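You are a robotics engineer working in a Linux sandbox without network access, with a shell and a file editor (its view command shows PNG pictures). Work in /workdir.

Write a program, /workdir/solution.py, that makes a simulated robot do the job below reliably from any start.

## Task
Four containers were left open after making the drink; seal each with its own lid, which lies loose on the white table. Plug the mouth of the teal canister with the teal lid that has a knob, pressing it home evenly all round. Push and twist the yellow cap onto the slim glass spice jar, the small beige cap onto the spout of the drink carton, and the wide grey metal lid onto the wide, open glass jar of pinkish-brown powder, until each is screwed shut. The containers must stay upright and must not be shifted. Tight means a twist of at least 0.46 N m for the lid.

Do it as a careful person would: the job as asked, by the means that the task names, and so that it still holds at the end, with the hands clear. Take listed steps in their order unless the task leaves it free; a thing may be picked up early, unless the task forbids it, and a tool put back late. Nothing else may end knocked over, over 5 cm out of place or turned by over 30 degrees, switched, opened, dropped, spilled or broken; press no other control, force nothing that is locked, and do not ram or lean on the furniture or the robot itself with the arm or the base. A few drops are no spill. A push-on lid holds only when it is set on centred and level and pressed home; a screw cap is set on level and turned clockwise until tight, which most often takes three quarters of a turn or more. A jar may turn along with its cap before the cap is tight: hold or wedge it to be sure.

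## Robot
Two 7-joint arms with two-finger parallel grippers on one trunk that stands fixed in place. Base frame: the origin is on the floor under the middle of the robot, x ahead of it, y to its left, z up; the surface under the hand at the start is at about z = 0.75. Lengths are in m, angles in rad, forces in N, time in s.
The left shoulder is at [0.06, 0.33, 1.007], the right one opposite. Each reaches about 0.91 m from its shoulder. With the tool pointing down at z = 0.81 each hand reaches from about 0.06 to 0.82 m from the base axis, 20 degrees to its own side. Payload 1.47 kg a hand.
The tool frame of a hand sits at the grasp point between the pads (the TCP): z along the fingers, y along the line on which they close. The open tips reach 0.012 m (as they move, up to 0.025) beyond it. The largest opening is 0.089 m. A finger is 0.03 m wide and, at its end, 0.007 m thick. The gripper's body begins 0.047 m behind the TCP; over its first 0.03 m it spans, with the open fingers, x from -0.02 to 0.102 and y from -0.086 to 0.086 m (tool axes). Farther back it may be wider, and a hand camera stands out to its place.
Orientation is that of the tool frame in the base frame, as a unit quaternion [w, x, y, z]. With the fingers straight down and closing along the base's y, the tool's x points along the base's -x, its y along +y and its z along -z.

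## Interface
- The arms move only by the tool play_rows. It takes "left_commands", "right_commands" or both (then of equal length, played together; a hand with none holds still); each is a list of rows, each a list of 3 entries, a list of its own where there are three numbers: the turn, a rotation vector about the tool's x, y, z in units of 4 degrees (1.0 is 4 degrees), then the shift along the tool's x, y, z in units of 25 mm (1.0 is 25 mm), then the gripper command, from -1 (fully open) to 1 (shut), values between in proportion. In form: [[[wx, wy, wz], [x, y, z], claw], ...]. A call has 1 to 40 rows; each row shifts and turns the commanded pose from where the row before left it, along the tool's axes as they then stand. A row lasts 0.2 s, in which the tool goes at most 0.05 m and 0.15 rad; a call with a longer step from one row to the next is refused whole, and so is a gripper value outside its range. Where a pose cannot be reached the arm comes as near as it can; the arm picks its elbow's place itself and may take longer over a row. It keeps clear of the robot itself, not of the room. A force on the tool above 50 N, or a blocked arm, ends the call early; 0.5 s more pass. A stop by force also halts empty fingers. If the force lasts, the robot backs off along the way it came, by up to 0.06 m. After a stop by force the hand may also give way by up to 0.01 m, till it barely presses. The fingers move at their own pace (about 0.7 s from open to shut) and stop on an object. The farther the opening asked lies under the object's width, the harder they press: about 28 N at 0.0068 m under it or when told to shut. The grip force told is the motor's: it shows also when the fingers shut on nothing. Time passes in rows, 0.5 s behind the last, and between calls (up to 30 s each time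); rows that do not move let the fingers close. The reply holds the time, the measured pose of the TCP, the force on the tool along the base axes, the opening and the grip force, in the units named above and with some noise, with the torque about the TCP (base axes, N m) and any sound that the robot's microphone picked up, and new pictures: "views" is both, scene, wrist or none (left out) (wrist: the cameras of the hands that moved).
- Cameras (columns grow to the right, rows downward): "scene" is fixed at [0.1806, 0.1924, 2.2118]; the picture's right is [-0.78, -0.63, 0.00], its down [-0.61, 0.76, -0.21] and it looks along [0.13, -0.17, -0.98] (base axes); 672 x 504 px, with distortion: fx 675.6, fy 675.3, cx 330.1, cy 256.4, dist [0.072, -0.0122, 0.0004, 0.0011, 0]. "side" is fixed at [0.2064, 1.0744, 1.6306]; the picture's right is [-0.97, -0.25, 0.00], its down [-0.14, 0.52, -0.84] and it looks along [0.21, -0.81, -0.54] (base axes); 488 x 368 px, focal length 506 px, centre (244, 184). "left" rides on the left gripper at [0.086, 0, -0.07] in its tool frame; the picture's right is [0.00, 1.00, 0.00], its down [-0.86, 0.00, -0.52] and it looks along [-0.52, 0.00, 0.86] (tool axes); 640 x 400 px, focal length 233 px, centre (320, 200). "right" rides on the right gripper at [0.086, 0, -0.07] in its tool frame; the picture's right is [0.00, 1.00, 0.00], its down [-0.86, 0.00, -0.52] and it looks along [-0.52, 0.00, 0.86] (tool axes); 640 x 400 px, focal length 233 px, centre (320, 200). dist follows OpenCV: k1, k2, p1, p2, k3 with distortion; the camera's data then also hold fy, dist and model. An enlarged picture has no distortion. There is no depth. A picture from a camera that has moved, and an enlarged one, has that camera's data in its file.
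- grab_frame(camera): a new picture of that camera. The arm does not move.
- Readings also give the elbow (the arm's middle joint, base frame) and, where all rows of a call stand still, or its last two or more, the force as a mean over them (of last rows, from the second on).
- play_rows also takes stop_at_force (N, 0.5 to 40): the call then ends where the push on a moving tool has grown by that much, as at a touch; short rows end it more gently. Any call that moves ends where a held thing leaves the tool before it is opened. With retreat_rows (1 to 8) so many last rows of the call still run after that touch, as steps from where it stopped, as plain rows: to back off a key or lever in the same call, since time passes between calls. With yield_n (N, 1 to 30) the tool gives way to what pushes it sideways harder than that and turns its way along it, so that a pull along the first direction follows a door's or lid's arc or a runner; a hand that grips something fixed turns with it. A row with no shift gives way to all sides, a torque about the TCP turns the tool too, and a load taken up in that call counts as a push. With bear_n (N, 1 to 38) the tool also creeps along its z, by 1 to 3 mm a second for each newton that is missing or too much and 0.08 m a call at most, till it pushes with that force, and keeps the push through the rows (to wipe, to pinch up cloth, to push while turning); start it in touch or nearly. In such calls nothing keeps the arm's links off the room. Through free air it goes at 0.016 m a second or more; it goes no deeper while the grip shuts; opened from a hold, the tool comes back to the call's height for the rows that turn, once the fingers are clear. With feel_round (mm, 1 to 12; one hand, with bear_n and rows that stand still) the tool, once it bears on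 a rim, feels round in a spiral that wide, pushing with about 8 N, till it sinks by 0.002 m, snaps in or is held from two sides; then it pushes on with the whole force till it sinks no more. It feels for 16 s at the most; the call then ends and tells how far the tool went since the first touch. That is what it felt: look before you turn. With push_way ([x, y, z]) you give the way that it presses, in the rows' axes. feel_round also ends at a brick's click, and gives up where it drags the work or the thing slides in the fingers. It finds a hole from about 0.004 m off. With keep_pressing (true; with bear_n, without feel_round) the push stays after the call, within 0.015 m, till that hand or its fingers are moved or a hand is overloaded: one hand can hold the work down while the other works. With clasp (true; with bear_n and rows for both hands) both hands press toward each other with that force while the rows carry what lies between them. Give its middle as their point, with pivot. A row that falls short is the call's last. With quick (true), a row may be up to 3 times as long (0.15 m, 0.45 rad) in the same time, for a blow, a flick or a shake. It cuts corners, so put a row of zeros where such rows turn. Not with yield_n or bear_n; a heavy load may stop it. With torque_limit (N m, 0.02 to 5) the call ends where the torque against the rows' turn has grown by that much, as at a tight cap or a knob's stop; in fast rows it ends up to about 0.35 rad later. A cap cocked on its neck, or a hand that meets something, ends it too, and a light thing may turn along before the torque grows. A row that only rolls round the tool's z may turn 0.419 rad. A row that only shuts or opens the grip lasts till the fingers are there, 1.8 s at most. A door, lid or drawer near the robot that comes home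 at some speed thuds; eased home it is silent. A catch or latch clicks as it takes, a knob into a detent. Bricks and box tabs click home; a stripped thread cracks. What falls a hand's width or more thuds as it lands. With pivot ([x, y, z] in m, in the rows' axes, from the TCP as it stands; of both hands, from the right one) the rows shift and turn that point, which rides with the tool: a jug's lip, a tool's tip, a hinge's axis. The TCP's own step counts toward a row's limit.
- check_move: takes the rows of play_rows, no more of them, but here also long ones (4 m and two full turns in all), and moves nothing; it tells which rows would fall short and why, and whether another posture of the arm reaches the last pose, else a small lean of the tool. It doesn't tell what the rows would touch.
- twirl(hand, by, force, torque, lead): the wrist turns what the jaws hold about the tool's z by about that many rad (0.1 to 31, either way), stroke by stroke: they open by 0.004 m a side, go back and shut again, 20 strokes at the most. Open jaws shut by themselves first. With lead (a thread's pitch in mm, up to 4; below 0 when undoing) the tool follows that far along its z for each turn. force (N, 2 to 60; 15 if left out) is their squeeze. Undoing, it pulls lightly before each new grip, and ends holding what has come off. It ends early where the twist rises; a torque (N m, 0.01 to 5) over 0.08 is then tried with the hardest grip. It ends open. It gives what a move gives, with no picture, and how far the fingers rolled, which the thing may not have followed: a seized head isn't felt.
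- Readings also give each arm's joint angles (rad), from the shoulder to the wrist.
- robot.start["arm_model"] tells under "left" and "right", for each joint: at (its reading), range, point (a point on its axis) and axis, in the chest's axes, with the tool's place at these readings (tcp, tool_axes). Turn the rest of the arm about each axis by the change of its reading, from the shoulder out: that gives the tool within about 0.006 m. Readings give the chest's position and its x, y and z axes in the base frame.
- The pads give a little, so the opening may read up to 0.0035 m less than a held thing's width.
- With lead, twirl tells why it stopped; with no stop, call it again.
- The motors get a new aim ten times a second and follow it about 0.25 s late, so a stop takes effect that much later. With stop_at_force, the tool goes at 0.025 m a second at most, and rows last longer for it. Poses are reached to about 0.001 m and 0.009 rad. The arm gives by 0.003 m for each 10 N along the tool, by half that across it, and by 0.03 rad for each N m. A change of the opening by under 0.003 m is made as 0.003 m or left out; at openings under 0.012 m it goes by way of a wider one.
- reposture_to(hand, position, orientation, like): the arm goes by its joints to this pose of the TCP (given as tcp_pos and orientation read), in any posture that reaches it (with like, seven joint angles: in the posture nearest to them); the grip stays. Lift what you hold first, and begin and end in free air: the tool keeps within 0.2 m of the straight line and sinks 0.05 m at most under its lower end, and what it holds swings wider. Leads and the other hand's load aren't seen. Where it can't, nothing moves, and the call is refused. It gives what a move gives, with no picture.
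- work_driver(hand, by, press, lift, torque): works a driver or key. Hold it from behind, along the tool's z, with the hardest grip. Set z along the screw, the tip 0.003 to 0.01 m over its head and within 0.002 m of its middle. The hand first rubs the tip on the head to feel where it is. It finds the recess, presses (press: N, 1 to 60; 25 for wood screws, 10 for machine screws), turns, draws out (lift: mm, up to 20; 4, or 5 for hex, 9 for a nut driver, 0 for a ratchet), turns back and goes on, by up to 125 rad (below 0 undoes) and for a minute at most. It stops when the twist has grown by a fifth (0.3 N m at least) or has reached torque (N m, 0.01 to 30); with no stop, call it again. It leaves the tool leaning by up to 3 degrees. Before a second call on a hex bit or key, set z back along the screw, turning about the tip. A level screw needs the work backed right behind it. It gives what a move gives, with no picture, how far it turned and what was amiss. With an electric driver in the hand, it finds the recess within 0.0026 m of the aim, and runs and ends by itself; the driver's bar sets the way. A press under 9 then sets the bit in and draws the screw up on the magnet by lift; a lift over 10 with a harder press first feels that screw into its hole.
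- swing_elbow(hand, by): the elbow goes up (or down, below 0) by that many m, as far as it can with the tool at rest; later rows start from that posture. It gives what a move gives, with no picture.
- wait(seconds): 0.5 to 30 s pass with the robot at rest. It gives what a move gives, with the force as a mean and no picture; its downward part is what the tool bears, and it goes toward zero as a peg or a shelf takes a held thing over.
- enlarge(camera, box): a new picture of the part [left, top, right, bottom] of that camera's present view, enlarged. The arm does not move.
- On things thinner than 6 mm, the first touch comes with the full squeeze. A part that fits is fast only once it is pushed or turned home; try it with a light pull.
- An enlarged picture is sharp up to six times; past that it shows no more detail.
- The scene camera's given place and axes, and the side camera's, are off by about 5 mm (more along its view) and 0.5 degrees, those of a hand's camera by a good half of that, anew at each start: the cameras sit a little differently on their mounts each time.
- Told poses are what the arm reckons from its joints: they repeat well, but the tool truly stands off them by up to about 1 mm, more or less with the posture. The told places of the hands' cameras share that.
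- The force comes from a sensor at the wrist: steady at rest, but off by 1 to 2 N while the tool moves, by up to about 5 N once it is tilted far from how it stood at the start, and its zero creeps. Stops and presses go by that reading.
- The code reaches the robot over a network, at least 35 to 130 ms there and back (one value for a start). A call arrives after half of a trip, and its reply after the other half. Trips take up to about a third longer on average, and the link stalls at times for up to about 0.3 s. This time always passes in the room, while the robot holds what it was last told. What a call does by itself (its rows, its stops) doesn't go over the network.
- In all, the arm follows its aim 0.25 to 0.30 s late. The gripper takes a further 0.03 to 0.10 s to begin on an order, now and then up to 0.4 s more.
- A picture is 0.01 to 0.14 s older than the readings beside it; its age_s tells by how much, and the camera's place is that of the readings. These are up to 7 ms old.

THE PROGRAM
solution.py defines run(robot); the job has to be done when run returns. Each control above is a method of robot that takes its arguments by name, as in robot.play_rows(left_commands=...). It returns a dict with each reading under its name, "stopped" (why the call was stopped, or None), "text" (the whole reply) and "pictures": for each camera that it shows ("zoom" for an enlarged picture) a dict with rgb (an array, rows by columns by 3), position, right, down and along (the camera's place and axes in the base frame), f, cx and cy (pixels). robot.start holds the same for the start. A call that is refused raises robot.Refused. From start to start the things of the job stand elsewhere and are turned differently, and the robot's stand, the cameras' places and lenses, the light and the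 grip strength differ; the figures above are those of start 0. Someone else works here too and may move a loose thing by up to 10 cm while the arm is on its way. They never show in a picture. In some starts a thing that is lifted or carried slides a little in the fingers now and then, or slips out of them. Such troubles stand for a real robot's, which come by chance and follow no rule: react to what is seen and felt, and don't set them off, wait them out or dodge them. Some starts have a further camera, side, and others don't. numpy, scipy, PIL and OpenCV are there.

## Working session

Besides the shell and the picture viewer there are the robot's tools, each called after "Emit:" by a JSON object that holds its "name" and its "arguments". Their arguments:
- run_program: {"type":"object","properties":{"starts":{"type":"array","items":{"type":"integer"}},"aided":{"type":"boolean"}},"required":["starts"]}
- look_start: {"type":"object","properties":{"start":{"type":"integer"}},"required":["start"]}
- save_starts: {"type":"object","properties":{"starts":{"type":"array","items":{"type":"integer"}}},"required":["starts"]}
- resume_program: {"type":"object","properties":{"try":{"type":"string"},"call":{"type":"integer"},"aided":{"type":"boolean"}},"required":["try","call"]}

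Start 0 reads:
time_s: 0.0
left_tcp_pos: [0.3629, 0.1474, 1.1785]
left_orientation: [0.0, 0.0, 1.0, 0.0]
left_wrist_force: [0.0, 0.0, 0.0]
left_ft_torque: [0.0, 0.0, 0.0]
left_gripper_width: 0.0888
left_grip_force: 0.1
left_joint angles: [0.925, -0.368, -0.279, 1.777, -0.101, 1.717, -2.492]
left_elbow: [0.037, 0.385, 1.299]
right_tcp_pos: [0.3515, -0.1725, 1.1401]
right_orientation: [0.0, 0.001, 1.0, 0.0]
right_wrist_force: [0.0, 0.0, 0.0]
right_ft_torque: [0.0, 0.0, 0.0]
right_gripper_width: 0.0888
right_grip_force: 0.0
right_joint angles: [1.134, -0.529, -0.436, 1.976, -0.216, 1.651, -2.407]
right_elbow: [0.0349, -0.4361, 1.2839]
chest position: [-0.0001, -0.0001, 1.0071]
chest axes: [[1.0, -0.0002, 0.0], [0.0002, 1.0, 0.0], [0.0, 0.0, 1.0]]
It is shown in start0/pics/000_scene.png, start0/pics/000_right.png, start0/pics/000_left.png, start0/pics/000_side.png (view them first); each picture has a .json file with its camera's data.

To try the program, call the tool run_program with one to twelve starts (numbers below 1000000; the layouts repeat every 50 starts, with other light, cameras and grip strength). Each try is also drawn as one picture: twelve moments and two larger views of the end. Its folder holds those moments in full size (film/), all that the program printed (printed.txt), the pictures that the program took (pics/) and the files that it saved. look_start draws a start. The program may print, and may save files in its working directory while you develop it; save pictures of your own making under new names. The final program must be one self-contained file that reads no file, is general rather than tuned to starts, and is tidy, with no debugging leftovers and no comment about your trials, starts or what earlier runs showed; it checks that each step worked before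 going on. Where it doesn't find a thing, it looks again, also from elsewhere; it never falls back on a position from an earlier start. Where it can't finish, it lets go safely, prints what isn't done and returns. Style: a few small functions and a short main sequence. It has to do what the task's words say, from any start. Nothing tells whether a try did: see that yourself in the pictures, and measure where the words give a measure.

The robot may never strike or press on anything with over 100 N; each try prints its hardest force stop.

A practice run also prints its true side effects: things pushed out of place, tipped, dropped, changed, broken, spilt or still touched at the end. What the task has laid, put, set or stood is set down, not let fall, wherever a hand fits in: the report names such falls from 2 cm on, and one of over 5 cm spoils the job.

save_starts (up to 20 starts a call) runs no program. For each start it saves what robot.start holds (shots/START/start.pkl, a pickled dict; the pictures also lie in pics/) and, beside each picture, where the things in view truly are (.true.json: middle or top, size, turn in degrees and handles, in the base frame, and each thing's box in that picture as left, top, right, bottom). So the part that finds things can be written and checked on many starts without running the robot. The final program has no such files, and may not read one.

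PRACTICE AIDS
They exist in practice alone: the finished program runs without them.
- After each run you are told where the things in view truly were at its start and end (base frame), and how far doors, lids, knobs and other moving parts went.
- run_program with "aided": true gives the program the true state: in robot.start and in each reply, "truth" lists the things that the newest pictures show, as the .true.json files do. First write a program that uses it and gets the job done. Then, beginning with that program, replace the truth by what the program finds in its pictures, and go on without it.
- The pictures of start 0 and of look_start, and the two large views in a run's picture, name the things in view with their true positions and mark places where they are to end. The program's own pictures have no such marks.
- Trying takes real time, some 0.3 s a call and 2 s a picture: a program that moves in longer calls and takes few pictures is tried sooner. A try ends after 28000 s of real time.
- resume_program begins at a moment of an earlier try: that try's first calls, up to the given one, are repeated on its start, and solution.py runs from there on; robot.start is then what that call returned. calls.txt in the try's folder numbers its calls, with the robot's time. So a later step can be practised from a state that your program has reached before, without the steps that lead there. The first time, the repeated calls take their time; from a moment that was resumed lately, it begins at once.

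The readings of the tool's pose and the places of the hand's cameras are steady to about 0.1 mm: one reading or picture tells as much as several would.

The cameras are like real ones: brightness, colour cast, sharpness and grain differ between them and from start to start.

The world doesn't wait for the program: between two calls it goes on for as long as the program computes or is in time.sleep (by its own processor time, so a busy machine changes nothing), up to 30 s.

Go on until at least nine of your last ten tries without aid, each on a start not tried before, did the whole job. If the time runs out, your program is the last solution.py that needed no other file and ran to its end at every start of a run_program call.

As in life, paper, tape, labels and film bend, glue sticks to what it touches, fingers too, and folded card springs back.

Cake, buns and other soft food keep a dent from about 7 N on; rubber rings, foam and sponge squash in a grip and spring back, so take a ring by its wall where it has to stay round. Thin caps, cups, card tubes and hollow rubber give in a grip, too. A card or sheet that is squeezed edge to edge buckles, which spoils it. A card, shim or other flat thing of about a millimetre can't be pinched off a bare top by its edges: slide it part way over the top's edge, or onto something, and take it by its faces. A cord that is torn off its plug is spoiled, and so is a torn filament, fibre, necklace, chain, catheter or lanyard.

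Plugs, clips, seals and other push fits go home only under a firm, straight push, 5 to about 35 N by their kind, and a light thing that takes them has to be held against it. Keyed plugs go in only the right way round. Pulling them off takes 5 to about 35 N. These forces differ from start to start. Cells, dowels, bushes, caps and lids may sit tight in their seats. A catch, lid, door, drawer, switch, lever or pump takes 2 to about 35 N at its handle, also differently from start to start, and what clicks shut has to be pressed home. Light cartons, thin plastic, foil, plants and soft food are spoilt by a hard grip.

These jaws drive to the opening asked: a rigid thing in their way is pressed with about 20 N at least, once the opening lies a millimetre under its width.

```bash
cd /workdir; ls -laR . | head -50; for f in start0/pics/*.json; do echo $f; cat $f; echo; done; nproc; free -g; python3 -V; pip list 2>/dev/null
```

```text
.:
total 16
drwxr-xr-x  4 agent agent 4096 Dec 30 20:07 .
drwxr-xr-x 22 root  root  4096 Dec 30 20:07 ..
drwxr-xr-x  2 agent agent 4096 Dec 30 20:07 pics
drwxr-xr-x  3 agent agent 4096 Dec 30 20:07 start0

./pics:
total 8
drwxr-xr-x 2 agent agent 4096 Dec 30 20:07 .
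drwxr-xr-x 4 agent agent 4096 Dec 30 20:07 ..

./start0:
total 12
drwxr-xr-x 3 agent agent 4096 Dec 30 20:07 .
drwxr-xr-x 4 agent agent 4096 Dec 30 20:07 ..
drwxr-xr-x 2 agent agent 4096 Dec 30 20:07 pics

./start0/pics:
total 1320
drwxr-xr-x 2 agent agent   4096 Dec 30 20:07 .
drwxr-xr-x 3 agent agent   4096 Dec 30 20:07 ..
-rw-r--r-- 1 agent agent    192 Jan  1  1970 000_left.json
-rw-r--r-- 1 agent agent 331942 Jan  1  1970 000_left.png
-rw-r--r-- 1 agent agent    198 Jan  1  1970 000_right.json
-rw-r--r-- 1 agent agent 340931 Jan  1  1970 000_right.png
-rw-r--r-- 1 agent agent    275 Jan  1  1970 000_scene.json
-rw-r--r-- 1 agent agent 407467 Jan  1  1970 000_scene.png
-rw-r--r-- 1 agent agent    198 Jan  1  1970 000_side.json
-rw-r--r-- 1 agent agent 236863 Jan  1  1970 000_side.png
start0/pics/000_left.json
{"position": [0.2758, 0.1484, 1.2487], "right": [0.0019, 1.0, -0.0001], "down": [0.856, -0.0016, 0.517], "along": [0.517, -0.0011, -0.856], "f": 232.7, "cx": 320.0, "cy": 200.0, "age_s": 0.13}
start0/pics/000_right.json
{"position": [0.2638, -0.1737, 1.2089], "right": [0.0024, 1.0, -0.0007], "down": [0.8562, -0.0017, 0.5167], "along": [0.5167, -0.0019, -0.8562], "f": 232.7, "cx": 320.0, "cy": 200.0, "age_s": 0.103}
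start0/pics/000_scene.json
{"position": [0.1806, 0.1924, 2.2118], "right": [-0.7802, -0.6256, 0.0], "down": [-0.6113, 0.7623, -0.2127], "along": [0.1331, -0.166, -0.9771], "f": 675.6, "cx": 330.1, "cy": 256.4, "fy": 675.3, "dist": [0.072, -0.0122, 0.0004, 0.0011, 0], "model": "radial", "age_s": 0.105}
start0/pics/000_side.json
{"position": [0.2064, 1.0744, 1.6306], "right": [-0.9681, -0.2505, 0.0], "down": [-0.1354, 0.5231, -0.8414], "along": [0.2108, -0.8146, -0.5404], "f": 505.5, "cx": 244.0, "cy": 184.0, "age_s": 0.13}
2
               total        used        free      shared  buff/cache   available
Mem:               3           0           3           0           0           3
Swap:              0           0           0
Python 3.13.15
```

View /workdir/start0/pics/000_scene.png

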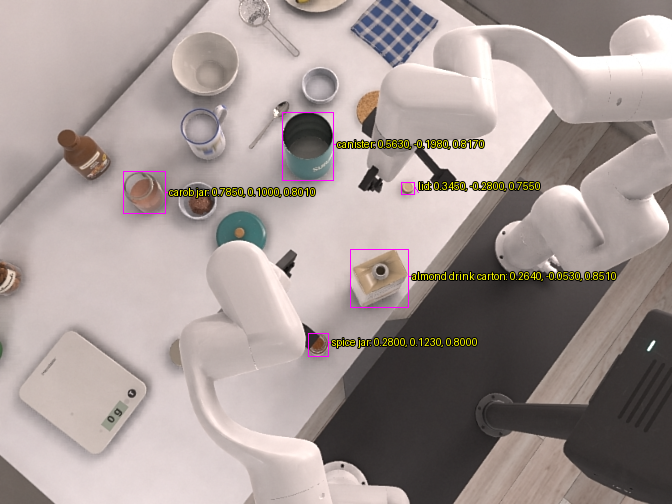

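View /workdir/start0/pics/000_right.png

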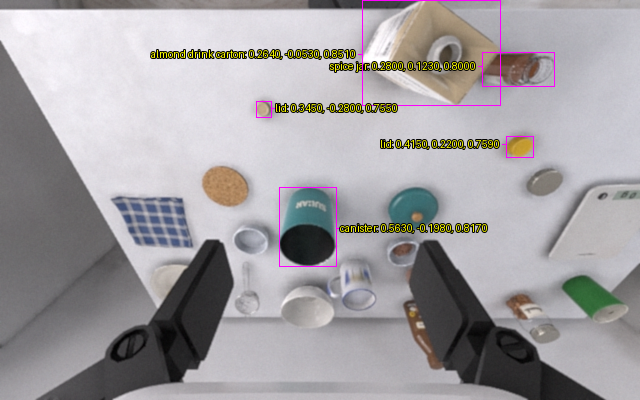

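View /workdir/start0/pics/000_left.png

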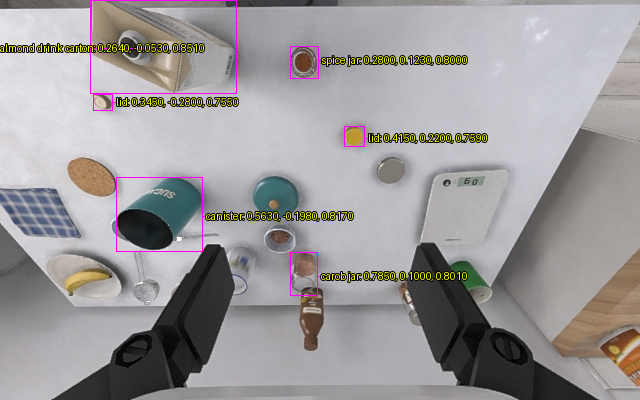

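View /workdir/start0/pics/000_side.png

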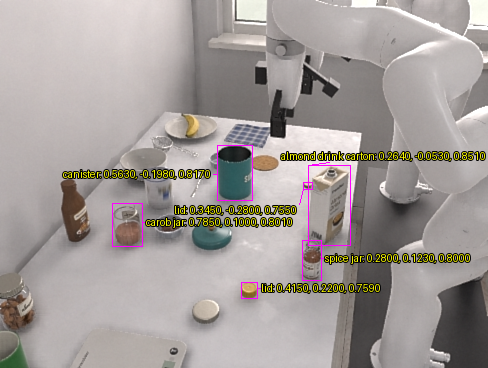

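Emit:
{"name": "save_starts", "arguments": {"starts": [0,1,2,3,4,5,6,7,8,9,10,11,12,13,14,15,16,17,18,19]}}

```text
shots/0: start.pkl, pics/000_scene.true.json, pics/000_right.true.json, pics/000_left.true.json, pics/000_side.true.json
shots/1: start.pkl, pics/000_scene.true.json, pics/000_right.true.json, pics/000_left.true.json, pics/000_side.true.json
shots/2: start.pkl, pics/000_scene.true.json, pics/000_right.true.json, pics/000_left.true.json, pics/000_side.true.json
shots/3: start.pkl, pics/000_scene.true.json, pics/000_right.true.json, pics/000_left.true.json, pics/000_side.true.json
shots/4: start.pkl, pics/000_scene.true.json, pics/000_right.true.json, pics/000_left.true.json, pics/000_side.true.json
shots/5: start.pkl, pics/000_scene.true.json, pics/000_right.true.json, pics/000_left.true.json, pics/000_side.true.json
shots/6: start.pkl, pics/000_scene.true.json, pics/000_right.true.json, pics/000_left.true.json, pics/000_side.true.json
shots/7: start.pkl, pics/000_scene.true.json, pics/000_right.true.json, pics/000_left.true.json, pics/000_side.true.json
shots/8: start.pkl, pics/000_scene.true.json, pics/000_right.true.json, pics/000_left.true.json, pics/000_side.true.json
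shots/9: start.pkl, pics/000_scene.true.json, pics/000_right.true.json, pics/000_left.true.json, pics/000_side.true.json
shots/10: start.pkl, pics/000_scene.true.json, pics/000_right.true.json, pics/000_left.true.json, pics/000_side.true.json
shots/11: start.pkl, pics/000_scene.true.json, pics/000_right.true.json, pics/000_left.true.json, pics/000_side.true.json
shots/12: start.pkl, pics/000_scene.true.json, pics/000_right.true.json, pics/000_left.true.json, pics/000_side.true.json
shots/13: start.pkl, pics/000_scene.true.json, pics/000_right.true.json, pics/000_left.true.json, pics/000_side.true.json
shots/14: start.pkl, pics/000_scene.true.json, pics/000_right.true.json, pics/000_left.true.json, pics/000_side.true.json
shots/15: start.pkl, pics/000_scene.true.json, pics/000_right.true.json, pics/000_left.true.json, pics/000_side.true.json
shots/16: start.pkl, pics/000_scene.true.json, pics/000_right.true.json, pics/000_left.true.json, pics/000_side.true.json
shots/17: start.pkl, pics/000_scene.true.json, pics/000_right.true.json, pics/000_left.true.json, pics/000_side.true.json
shots/18: start.pkl, pics/000_scene.true.json, pics/000_right.true.json, pics/000_left.true.json, pics/000_side.true.json
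shots/19: start.pkl, pics/000_scene.true.json, pics/000_right.true.json, pics/000_left.true.json, pics/000_side.true.json
```

```bash
cd /workdir; ls -R shots/0; cat shots/0/pics/*.true.json; python3 -c "
import pickle
s=pickle.load(open('shots/0/start.pkl','rb'))
for k,v in s.items():
    if k=='pictures':
        for c,p in v.items(): print(c,{a:(b if a!='rgb' else b.shape) for a,b in p.items()})
    else: print(k,repr(v))
"
```

```text
shots/0:
pics
start.pkl

shots/0/pics:
000_left.json
000_left.png
000_left.true.json
000_right.json
000_right.png
000_right.true.json
000_scene.json
000_scene.png
000_scene.true.json
000_side.json
000_side.png
000_side.true.json
{"time_s": 0.0, "things": [{"name": "canister", "centre": [0.563, -0.198, 0.817], "size": [0.106, 0.106, 0.135], "yaw": -97.0, "tilt": 0, "foot_top_z": [0.75, 0.885], "box": [116, 177, 202, 251]}, {"name": "spice jar", "centre": [0.28, 0.123, 0.8], "size": [0.043, 0.043, 0.1], "yaw": 157.0, "tilt": 0, "foot_top_z": [0.75, 0.85], "box": [290, 46, 318, 78]}, {"name": "almond drink carton", "centre": [0.264, -0.053, 0.851], "size": [0.09, 0.061, 0.203], "yaw": -117.0, "tilt": 0, "foot_top_z": [0.75, 0.953], "box": [90, 0, 236, 93]}, {"name": "carob jar", "centre": [0.785, 0.1, 0.801], "size": [0.072, 0.072, 0.103], "yaw": -1.0, "tilt": 0, "foot_top_z": [0.75, 0.853], "box": [290, 252, 317, 295]}, {"name": "lid", "centre": [0.345, -0.28, 0.755], "size": [0.027, 0.027, 0.011], "yaw": -90.0, "tilt": 0, "foot_top_z": [0.75, 0.761], "box": [93, 94, 112, 110]}, {"name": "lid", "centre": [0.415, 0.22, 0.759], "size": [0.039, 0.039, 0.018], "yaw": -90.0, "tilt": 0, "foot_top_z": [0.75, 0.768], "box": [344, 126, 364, 146]}]}{"time_s": 0.0, "things": [{"name": "canister", "centre": [0.563, -0.198, 0.817], "size": [0.106, 0.106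, 0.135], "yaw": -97.0, "tilt": 0, "foot_top_z": [0.75, 0.885], "box": [279, 187, 336, 266]}, {"name": "spice jar", "centre": [0.28, 0.123, 0.8], "size": [0.043, 0.043, 0.1], "yaw": 157.0, "tilt": 0, "foot_top_z": [0.75, 0.85], "box": [482, 52, 554, 86]}, {"name": "almond drink carton", "centre": [0.264, -0.053, 0.851], "size": [0.09, 0.061, 0.203], "yaw": -117.0, "tilt": 0, "foot_top_z": [0.75, 0.953], "box": [362, 0, 500, 105]}, {"name": "carob jar", "centre": [0.785, 0.1, 0.801], "size": [0.072, 0.072, 0.103], "yaw": -1.0, "tilt": 0, "foot_top_z": [0.75, 0.853]}, {"name": "lid", "centre": [0.345, -0.28, 0.755], "size": [0.027, 0.027, 0.011], "yaw": -90.0, "tilt": 0, "foot_top_z": [0.75, 0.761], "box": [256, 101, 271, 117]}, {"name": "lid", "centre": [0.415, 0.22, 0.759], "size": [0.039, 0.039, 0.018], "yaw": -90.0, "tilt": 0, "foot_top_z": [0.75, 0.768], "box": [506, 136, 533, 157]}]}{"time_s": 0.0, "things": [{"name": "canister", "centre": [0.563, -0.198, 0.817], "size": [0.106, 0.106, 0.135], "yaw": -97.0, "tilt": 0, "foot_top_z": [0.75, 0.885], "box": [282, 112, 333, 180]}, {"name": "spice jar", "centre": [0.28, 0.123, 0.8], "size": [0.043, 0.043, 0.1], "yaw": 157.0, "tilt": 0, "foot_top_z": [0.75, 0.85], "box": [308, 333, 328, 356]}, {"name": "almond drink carton", "centre": [0.264, -0.053, 0.851], "size": [0.09, 0.061, 0.203], "yaw": -117.0, "tilt": 0, "foot_top_z": [0.75, 0.953], "box": [350, 249, 408, 307]}, {"name": "carob jar", "centre": [0.785, 0.1, 0.801], "size": [0.072, 0.072, 0.103], "yaw": -1.0, "tilt": 0, "foot_top_z": [0.75, 0.853], "box": [123, 171, 165, 213]}, {"name": "lid", "centre": [0.345, -0.28, 0.755], "size": [0.027, 0.027, 0.011], "yaw": -90.0, "tilt": 0, "foot_top_z": [0.75, 0.761], "box": [401, 182, 414, 194]}, {"name": "lid", "centre": [0.415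, 0.22, 0.759], "size": [0.039, 0.039, 0.018], "yaw": -90.0, "tilt": 0, "foot_top_z": [0.75, 0.768]}]}{"time_s": 0.0, "things": [{"name": "canister", "centre": [0.563, -0.198, 0.817], "size": [0.106, 0.106, 0.135], "yaw": -97.0, "tilt": 0, "foot_top_z": [0.75, 0.885], "box": [217, 145, 252, 200]}, {"name": "spice jar", "centre": [0.28, 0.123, 0.8], "size": [0.043, 0.043, 0.1], "yaw": 157.0, "tilt": 0, "foot_top_z": [0.75, 0.85], "box": [302, 240, 321, 280]}, {"name": "almond drink carton", "centre": [0.264, -0.053, 0.851], "size": [0.09, 0.061, 0.203], "yaw": -117.0, "tilt": 0, "foot_top_z": [0.75, 0.953], "box": [308, 165, 350, 245]}, {"name": "carob jar", "centre": [0.785, 0.1, 0.801], "size": [0.072, 0.072, 0.103], "yaw": -1.0, "tilt": 0, "foot_top_z": [0.75, 0.853], "box": [112, 203, 142, 246]}, {"name": "lid", "centre": [0.345, -0.28, 0.755], "size": [0.027, 0.027, 0.011], "yaw": -90.0, "tilt": 0, "foot_top_z": [0.75, 0.761], "box": [303, 182, 312, 189]}, {"name": "lid", "centre": [0.415, 0.22, 0.759], "size": [0.039, 0.039, 0.018], "yaw": -90.0, "tilt": 0, "foot_top_z": [0.75, 0.768], "box": [241, 282, 257, 298]}]}stopped None
text 'time_s: 0.0\nleft_tcp_pos: [0.3629, 0.1474, 1.1785]\nleft_orientation: [0.0, 0.0, 1.0, 0.0]\nleft_wrist_force: [0.0, 0.0, 0.0]\nleft_ft_torque: [0.0, 0.0, 0.0]\nleft_gripper_width: 0.0888\nleft_grip_force: 0.1\nleft_joint angles: [0.925, -0.368, -0.279, 1.777, -0.101, 1.717, -2.492]\nleft_elbow: [0.037, 0.385, 1.299]\nright_tcp_pos: [0.3515, -0.1725, 1.1401]\nright_orientation: [0.0, 0.001, 1.0, 0.0]\nright_wrist_force: [0.0, 0.0, 0.0]\nright_ft_torque: [0.0, 0.0, 0.0]\nright_gripper_width: 0.0888\nright_grip_force: 0.0\nright_joint angles: [1.134, -0.529, -0.436, 1.976, -0.216, 1.651, -2.407]\nright_elbow: [0.0349, -0.4361, 1.2839]\nchest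 position: [-0.0001, -0.0001, 1.0071]\nchest axes: [[1.0, -0.0002, 0.0], [0.0002, 1.0, 0.0], [0.0, 0.0, 1.0]]'
time_s 0.0
left_tcp_pos [0.3629, 0.1474, 1.1785]
left_orientation [0.0, 0.0, 1.0, 0.0]
left_wrist_force [0.0, 0.0, 0.0]
left_ft_torque [0.0, 0.0, 0.0]
left_gripper_width 0.0888
left_grip_force 0.1
left_joint angles [0.925, -0.368, -0.279, 1.777, -0.101, 1.717, -2.492]
left_elbow [0.037, 0.385, 1.299]
right_tcp_pos [0.3515, -0.1725, 1.1401]
right_orientation [0.0, 0.001, 1.0, 0.0]
right_wrist_force [0.0, 0.0, 0.0]
right_ft_torque [0.0, 0.0, 0.0]
right_gripper_width 0.0888
right_grip_force 0.0
right_joint angles [1.134, -0.529, -0.436, 1.976, -0.216, 1.651, -2.407]
right_elbow [0.0349, -0.4361, 1.2839]
chest position [-0.0001, -0.0001, 1.0071]
chest axes [[1.0, -0.0002, 0.0], [0.0002, 1.0, 0.0], [0.0, 0.0, 1.0]]
scene {'position': array([0.1806, 0.1924, 2.2118]), 'right': array([-0.7802, -0.6256,  0.    ]), 'down': array([-0.6113,  0.7623, -0.2127]), 'along': array([ 0.1331, -0.166 , -0.9771]), 'f': 675.6, 'cx': 330.1, 'cy': 256.4, 'fy': 675.3, 'dist': array([ 0.072 , -0.0122,  0.0004,  0.0011,  0.    ]), 'model': 'radial', 'age_s': 0.105, 'rgb': (504, 672, 3)}
right {'position': array([ 0.2638, -0.1737,  1.2089]), 'right': array([ 2.4e-03,  1.0e+00, -7.0e-04]), 'down': array([ 0.8562, -0.0017,  0.5167]), 'along': array([ 0.5167, -0.0019, -0.8562]), 'f': 232.7, 'cx': 320.0, 'cy': 200.0, 'age_s': 0.103, 'rgb': (400, 640, 3)}
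left {'position': array([0.2758, 0.1484, 1.2487]), 'right': array([ 1.9e-03,  1.0e+00, -1.0e-04]), 'down': array([ 0.856 , -0.0016,  0.517 ]), 'along': array([ 0.517 , -0.0011, -0.856 ]), 'f': 232.7, 'cx': 320.0, 'cy': 200.0, 'age_s': 0.13, 'rgb': (400, 640, 3)}
side {'position': array([0.2064, 1.0744, 1.6306]), 'right': array([-0.9681, -0.2505,  0.    ]), 'down': array([-0.1354,  0.5231, -0.8414]), 'along': array([ 0.2108, -0.8146, -0.5404]), 'f': 505.5, 'cx': 244.0, 'cy': 184.0, 'age_s': 0.13, 'rgb': (368, 488, 3)}
arm_model {'left': {'at': [0.92502, -0.36757, -0.2789, 1.77709, -0.10053, 1.71775, -2.49268], 'range': [[-3.05433, 3.05433], [-2.02458, 2.05949], [-3.05433, 3.05433], [-0.05236, 3.15905], [-3.05433, 3.05433], [-1.65806, 3.10669], [-3.05433, 3.05433]], 'point': [[0.06, 0.33, 0.0], [0.06, 0.33, 0.0], [-0.0034, 0.4141, 0.2734], [0.0365, 0.3852, 0.2916], [0.302, 0.1934, 0.4182], [0.302, 0.1934, 0.4182], [0.3626, 0.1474, 0.3212]], 'axis': [[0.0, 0.0, -1.0], [0.7987, 0.6017, 0.0], [0.2162, -0.287, -0.9332], [0.6132, 0.7837, -0.0989], [-0.7879, 0.598, -0.1469], [0.6045, 0.7966, 0.0004], [-0.0006, -0.0001, 1.0]], 'slides': [False, False, False, False, False, False, False], 'tcp': [0.3627, 0.1474, 0.1714], 'tool_axes': [[-1.0, 0.0002, -0.0006], [0.0002, 1.0, 0.0001], [0.0006, 0.0001, -1.0]]}, 'right': {'at': [1.13516, -0.52831, -0.43668, 1.97519, -0.21555, 1.65126, -2.40646], 'range': [[-3.05433, 3.05433], [-2.02458, 2.05949], [-3.05433, 3.05433], [-0.05236, 3.15905], [-3.05433, 3.05433], [-1.65806, 3.10669], [-3.05433, 3.05433]], 'point': [[0.06, -0.33, 0.0], [0.06, -0.33, 0.0], [-0.0023, -0.4639, 0.253], [0.0351, -0.436, 0.277], [0.2951, -0.2236, 0.3799], [0.2951, -0.2236, 0.3799], [0.3515, -0.1727, 0.2829]], 'axis': [[0.0, 0.0, 1.0], [-0.9066, 0.422, 0.0], [-0.2127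, -0.4571, 0.8636], [-0.6674, 0.7135, 0.2132], [0.7398, 0.668, 0.0802], [-0.6702, 0.7422, 0.0], [-0.0002, -0.0002, -1.0]], 'slides': [False, False, False, False, False, False, False], 'tcp': [0.3515, -0.1727, 0.1331], 'tool_axes': [[-1.0, 0.0007, 0.0002], [0.0007, 1.0, -0.0002], [-0.0002, -0.0002, -1.0]]}}
```

```bash
cd /workdir; cat > tab.py <<'E'
import json,glob,pickle,sys,os
for s in sorted(int(x) for x in os.listdir('shots')):
    seen={}
    for f in glob.glob(f'shots/{s}/pics/*.true.json'):
        for t in json.load(open(f))['things']:
            seen[(t['name'],tuple(t['centre']))]=t
    st=pickle.load(open(f'shots/{s}/start.pkl','rb'))
    print(s,list(st['pictures']),st['left_tcp_pos'],st['right_tcp_pos'],st['chest position'], st['pictures']['scene']['position'])
    for k,t in sorted(seen.items()): print('    ',t['name'],t['centre'],t['size'],t['yaw'],t['tilt'],t['foot_top_z'])
E
python3 tab.py; python3 -c "
import numpy,scipy,cv2,PIL;print(numpy.__version__,scipy.__version__,cv2.__version__,PIL.__version__)"; python3 -c "import torch"; python3 -c "import sklearn"; python3 -c "import matplotlib"; which gcc g++ cc
```

```text
0 ['scene', 'right', 'left', 'side'] [0.3629, 0.1474, 1.1785] [0.3515, -0.1725, 1.1401] [-0.0001, -0.0001, 1.0071] [0.1806 0.1924 2.2118]
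     almond drink carton [0.264, -0.053, 0.851] [0.09, 0.061, 0.203] -117.0 0 [0.75, 0.953]
     canister [0.563, -0.198, 0.817] [0.106, 0.106, 0.135] -97.0 0 [0.75, 0.885]
     carob jar [0.785, 0.1, 0.801] [0.072, 0.072, 0.103] -1.0 0 [0.75, 0.853]
     lid [0.345, -0.28, 0.755] [0.027, 0.027, 0.011] -90.0 0 [0.75, 0.761]
     lid [0.415, 0.22, 0.759] [0.039, 0.039, 0.018] -90.0 0 [0.75, 0.768]
     spice jar [0.28, 0.123, 0.8] [0.043, 0.043, 0.1] 157.0 0 [0.75, 0.85]
1 ['scene', 'right', 'left', 'side'] [0.3843, 0.2577, 1.106] [0.3886, -0.0469, 1.0957] [-0.0002, 0.0002, 1.0069] [ 0.616  -0.1534  1.793 ]
     almond drink carton [0.344, -0.147, 0.851] [0.09, 0.061, 0.203] -139.0 0 [0.75, 0.953]
     canister [0.412, 0.208, 0.817] [0.106, 0.106, 0.135] 117.0 0 [0.75, 0.885]
     carob jar [0.762, 0.26, 0.801] [0.072, 0.072, 0.103] 161.0 0 [0.75, 0.853]
     lid [0.48, -0.232, 0.755] [0.027, 0.027, 0.011] -90.0 0 [0.75, 0.761]
     lid [0.55, 0.268, 0.759] [0.039, 0.039, 0.018] -90.0 0 [0.75, 0.768]
     lid [0.63, 0.358, 0.757] [0.061, 0.061, 0.015] -90.0 0 [0.75, 0.765]
     spice jar [0.422, 0.096, 0.8] [0.043, 0.043, 0.1] 167.0 0 [0.75, 0.85]
2 ['scene', 'right', 'left', 'side'] [0.3291, 0.2123, 1.1773] [0.3769, -0.1058, 1.15] [-0.0001, 0.0001, 1.0069] [0.7712 0.0327 1.7974]
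     almond drink carton [0.335, -0.072, 0.851] [0.09, 0.061, 0.203] 89.0 0 [0.75, 0.953]
     canister [0.361, -0.186, 0.817] [0.106, 0.106, 0.135] -3.0 0 [0.75, 0.885]
     carob jar [0.764, 0.221, 0.801] [0.072, 0.072, 0.103] -25.0 0 [0.75, 0.853]
     lid [0.424, -0.28, 0.755] [0.027, 0.027, 0.011] -90.0 0 [0.75, 0.761]
     lid [0.494, 0.22, 0.759] [0.039, 0.039, 0.018] -90.0 0 [0.75, 0.768]
     spice jar [0.593, 0.155, 0.8] [0.043, 0.043, 0.1] 2.0 0 [0.75, 0.85]
3 ['scene', 'right', 'left', 'side'] [0.329, 0.212, 1.1532] [0.3796, -0.096, 1.1179] [-0.0001, -0.0002, 1.0071] [0.5275 0.2933 1.8394]
     almond drink carton [0.597, -0.148, 0.851] [0.09, 0.061, 0.203] 130.0 0 [0.75, 0.953]
     canister [0.397, -0.083, 0.817] [0.106, 0.106, 0.135] -64.0 0 [0.75, 0.885]
     carob jar [0.84, 0.169, 0.801] [0.072, 0.072, 0.103] -68.0 0 [0.75, 0.853]
     lid [0.43, -0.254, 0.755] [0.027, 0.027, 0.011] -90.0 0 [0.75, 0.761]
     lid [0.5, 0.246, 0.759] [0.039, 0.039, 0.018] -90.0 0 [0.75, 0.768]
     spice jar [0.427, 0.182, 0.8] [0.043, 0.043, 0.1] 40.0 0 [0.75, 0.85]
4 ['scene', 'right', 'left', 'side'] [0.3879, 0.048, 1.0644] [0.3227, -0.222, 1.1853] [-0.0001, -0.0002, 1.007] [ 0.5856 -0.1245  1.8903]
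     almond drink carton [0.267, -0.412, 0.851] [0.09, 0.061, 0.203] -62.0 0 [0.75, 0.953]
     canister [0.276, -0.153, 0.817] [0.106, 0.106, 0.135] 52.0 0 [0.75, 0.885]
     carob jar [0.842, 0.022, 0.801] [0.072, 0.072, 0.103] -77.0 0 [0.75, 0.853]
     kitchen scale [0.605, 0.3, 0.759] [0.17, 0.22, 0.018] -87.0 0 [0.75, 0.768]
2.3.5 1.16.1 4.12.0 12.3.0Traceback (most recent call last):
  File "/workdir/tab.py", line 9, in <module>
    for k,t in sorted(seen.items()): print('    ',t['name'],t['centre'],t['size'],t['yaw'],t['tilt'],t['foot_top_z'])
                                                                        ~^^^^^^^^
KeyError: 'size'
Traceback (most recent call last):
  File "<string>", line 1, in <module>
    import torch
ModuleNotFoundError: No module named 'torch'
Traceback (most recent call last):
  File "<string>", line 1, in <module>
    import sklearn
ModuleNotFoundError: No module named 'sklearn'
Traceback (most recent call last):
  File "<string>", line 1, in <module>
    import matplotlib
ModuleNotFoundError: No module named 'matplotlib'
which: no gcc in (/usr/local/sbin:/usr/local/bin:/usr/sbin:/usr/bin:/sbin:/bin)
which: no g++ in (/usr/local/sbin:/usr/local/bin:/usr/sbin:/usr/bin:/sbin:/bin)
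which: no cc in (/usr/local/sbin:/usr/local/bin:/usr/sbin:/usr/bin:/sbin:/bin)
```

```bash
cd /workdir; mkdir -p v; cat > mont.py <<'E'
import sys,cv2,numpy as np
def mont(files,out,cols=3,w=640):
    ims=[cv2.imread(f) if isinstance(f,str) else f for f in files]
    ims=[cv2.resize(i,(w,int(i.shape[0]*w/i.shape[1])),interpolation=cv2.INTER_AREA if i.shape[1]>w else cv2.INTER_CUBIC) for i in ims]
    h=max(i.shape[0] for i in ims)
    ims=[cv2.copyMakeBorder(i,0,h-i.shape[0],0,0,cv2.BORDER_CONSTANT) for i in ims]
    while len(ims)%cols: ims.append(np.zeros_like(ims[0]))
    cv2.imwrite(out,np.vstack([np.hstack(ims[i:i+cols]) for i in range(0,len(ims),cols)]))
if __name__=='__main__':
    mont(sys.argv[4:],sys.argv[1],int(sys.argv[2]),int(sys.argv[3]))
E
python3 mont.py v/a.png 3 672 shots/{1,2,3,4,5,6,7,8,9}/pics/000_scene.png; python3 mont.py v/b.png 3 640 shots/{1,2,3,4,5,6,7,8,9,10,11,12}/pics/000_left.png
```

```text
(no output)
```

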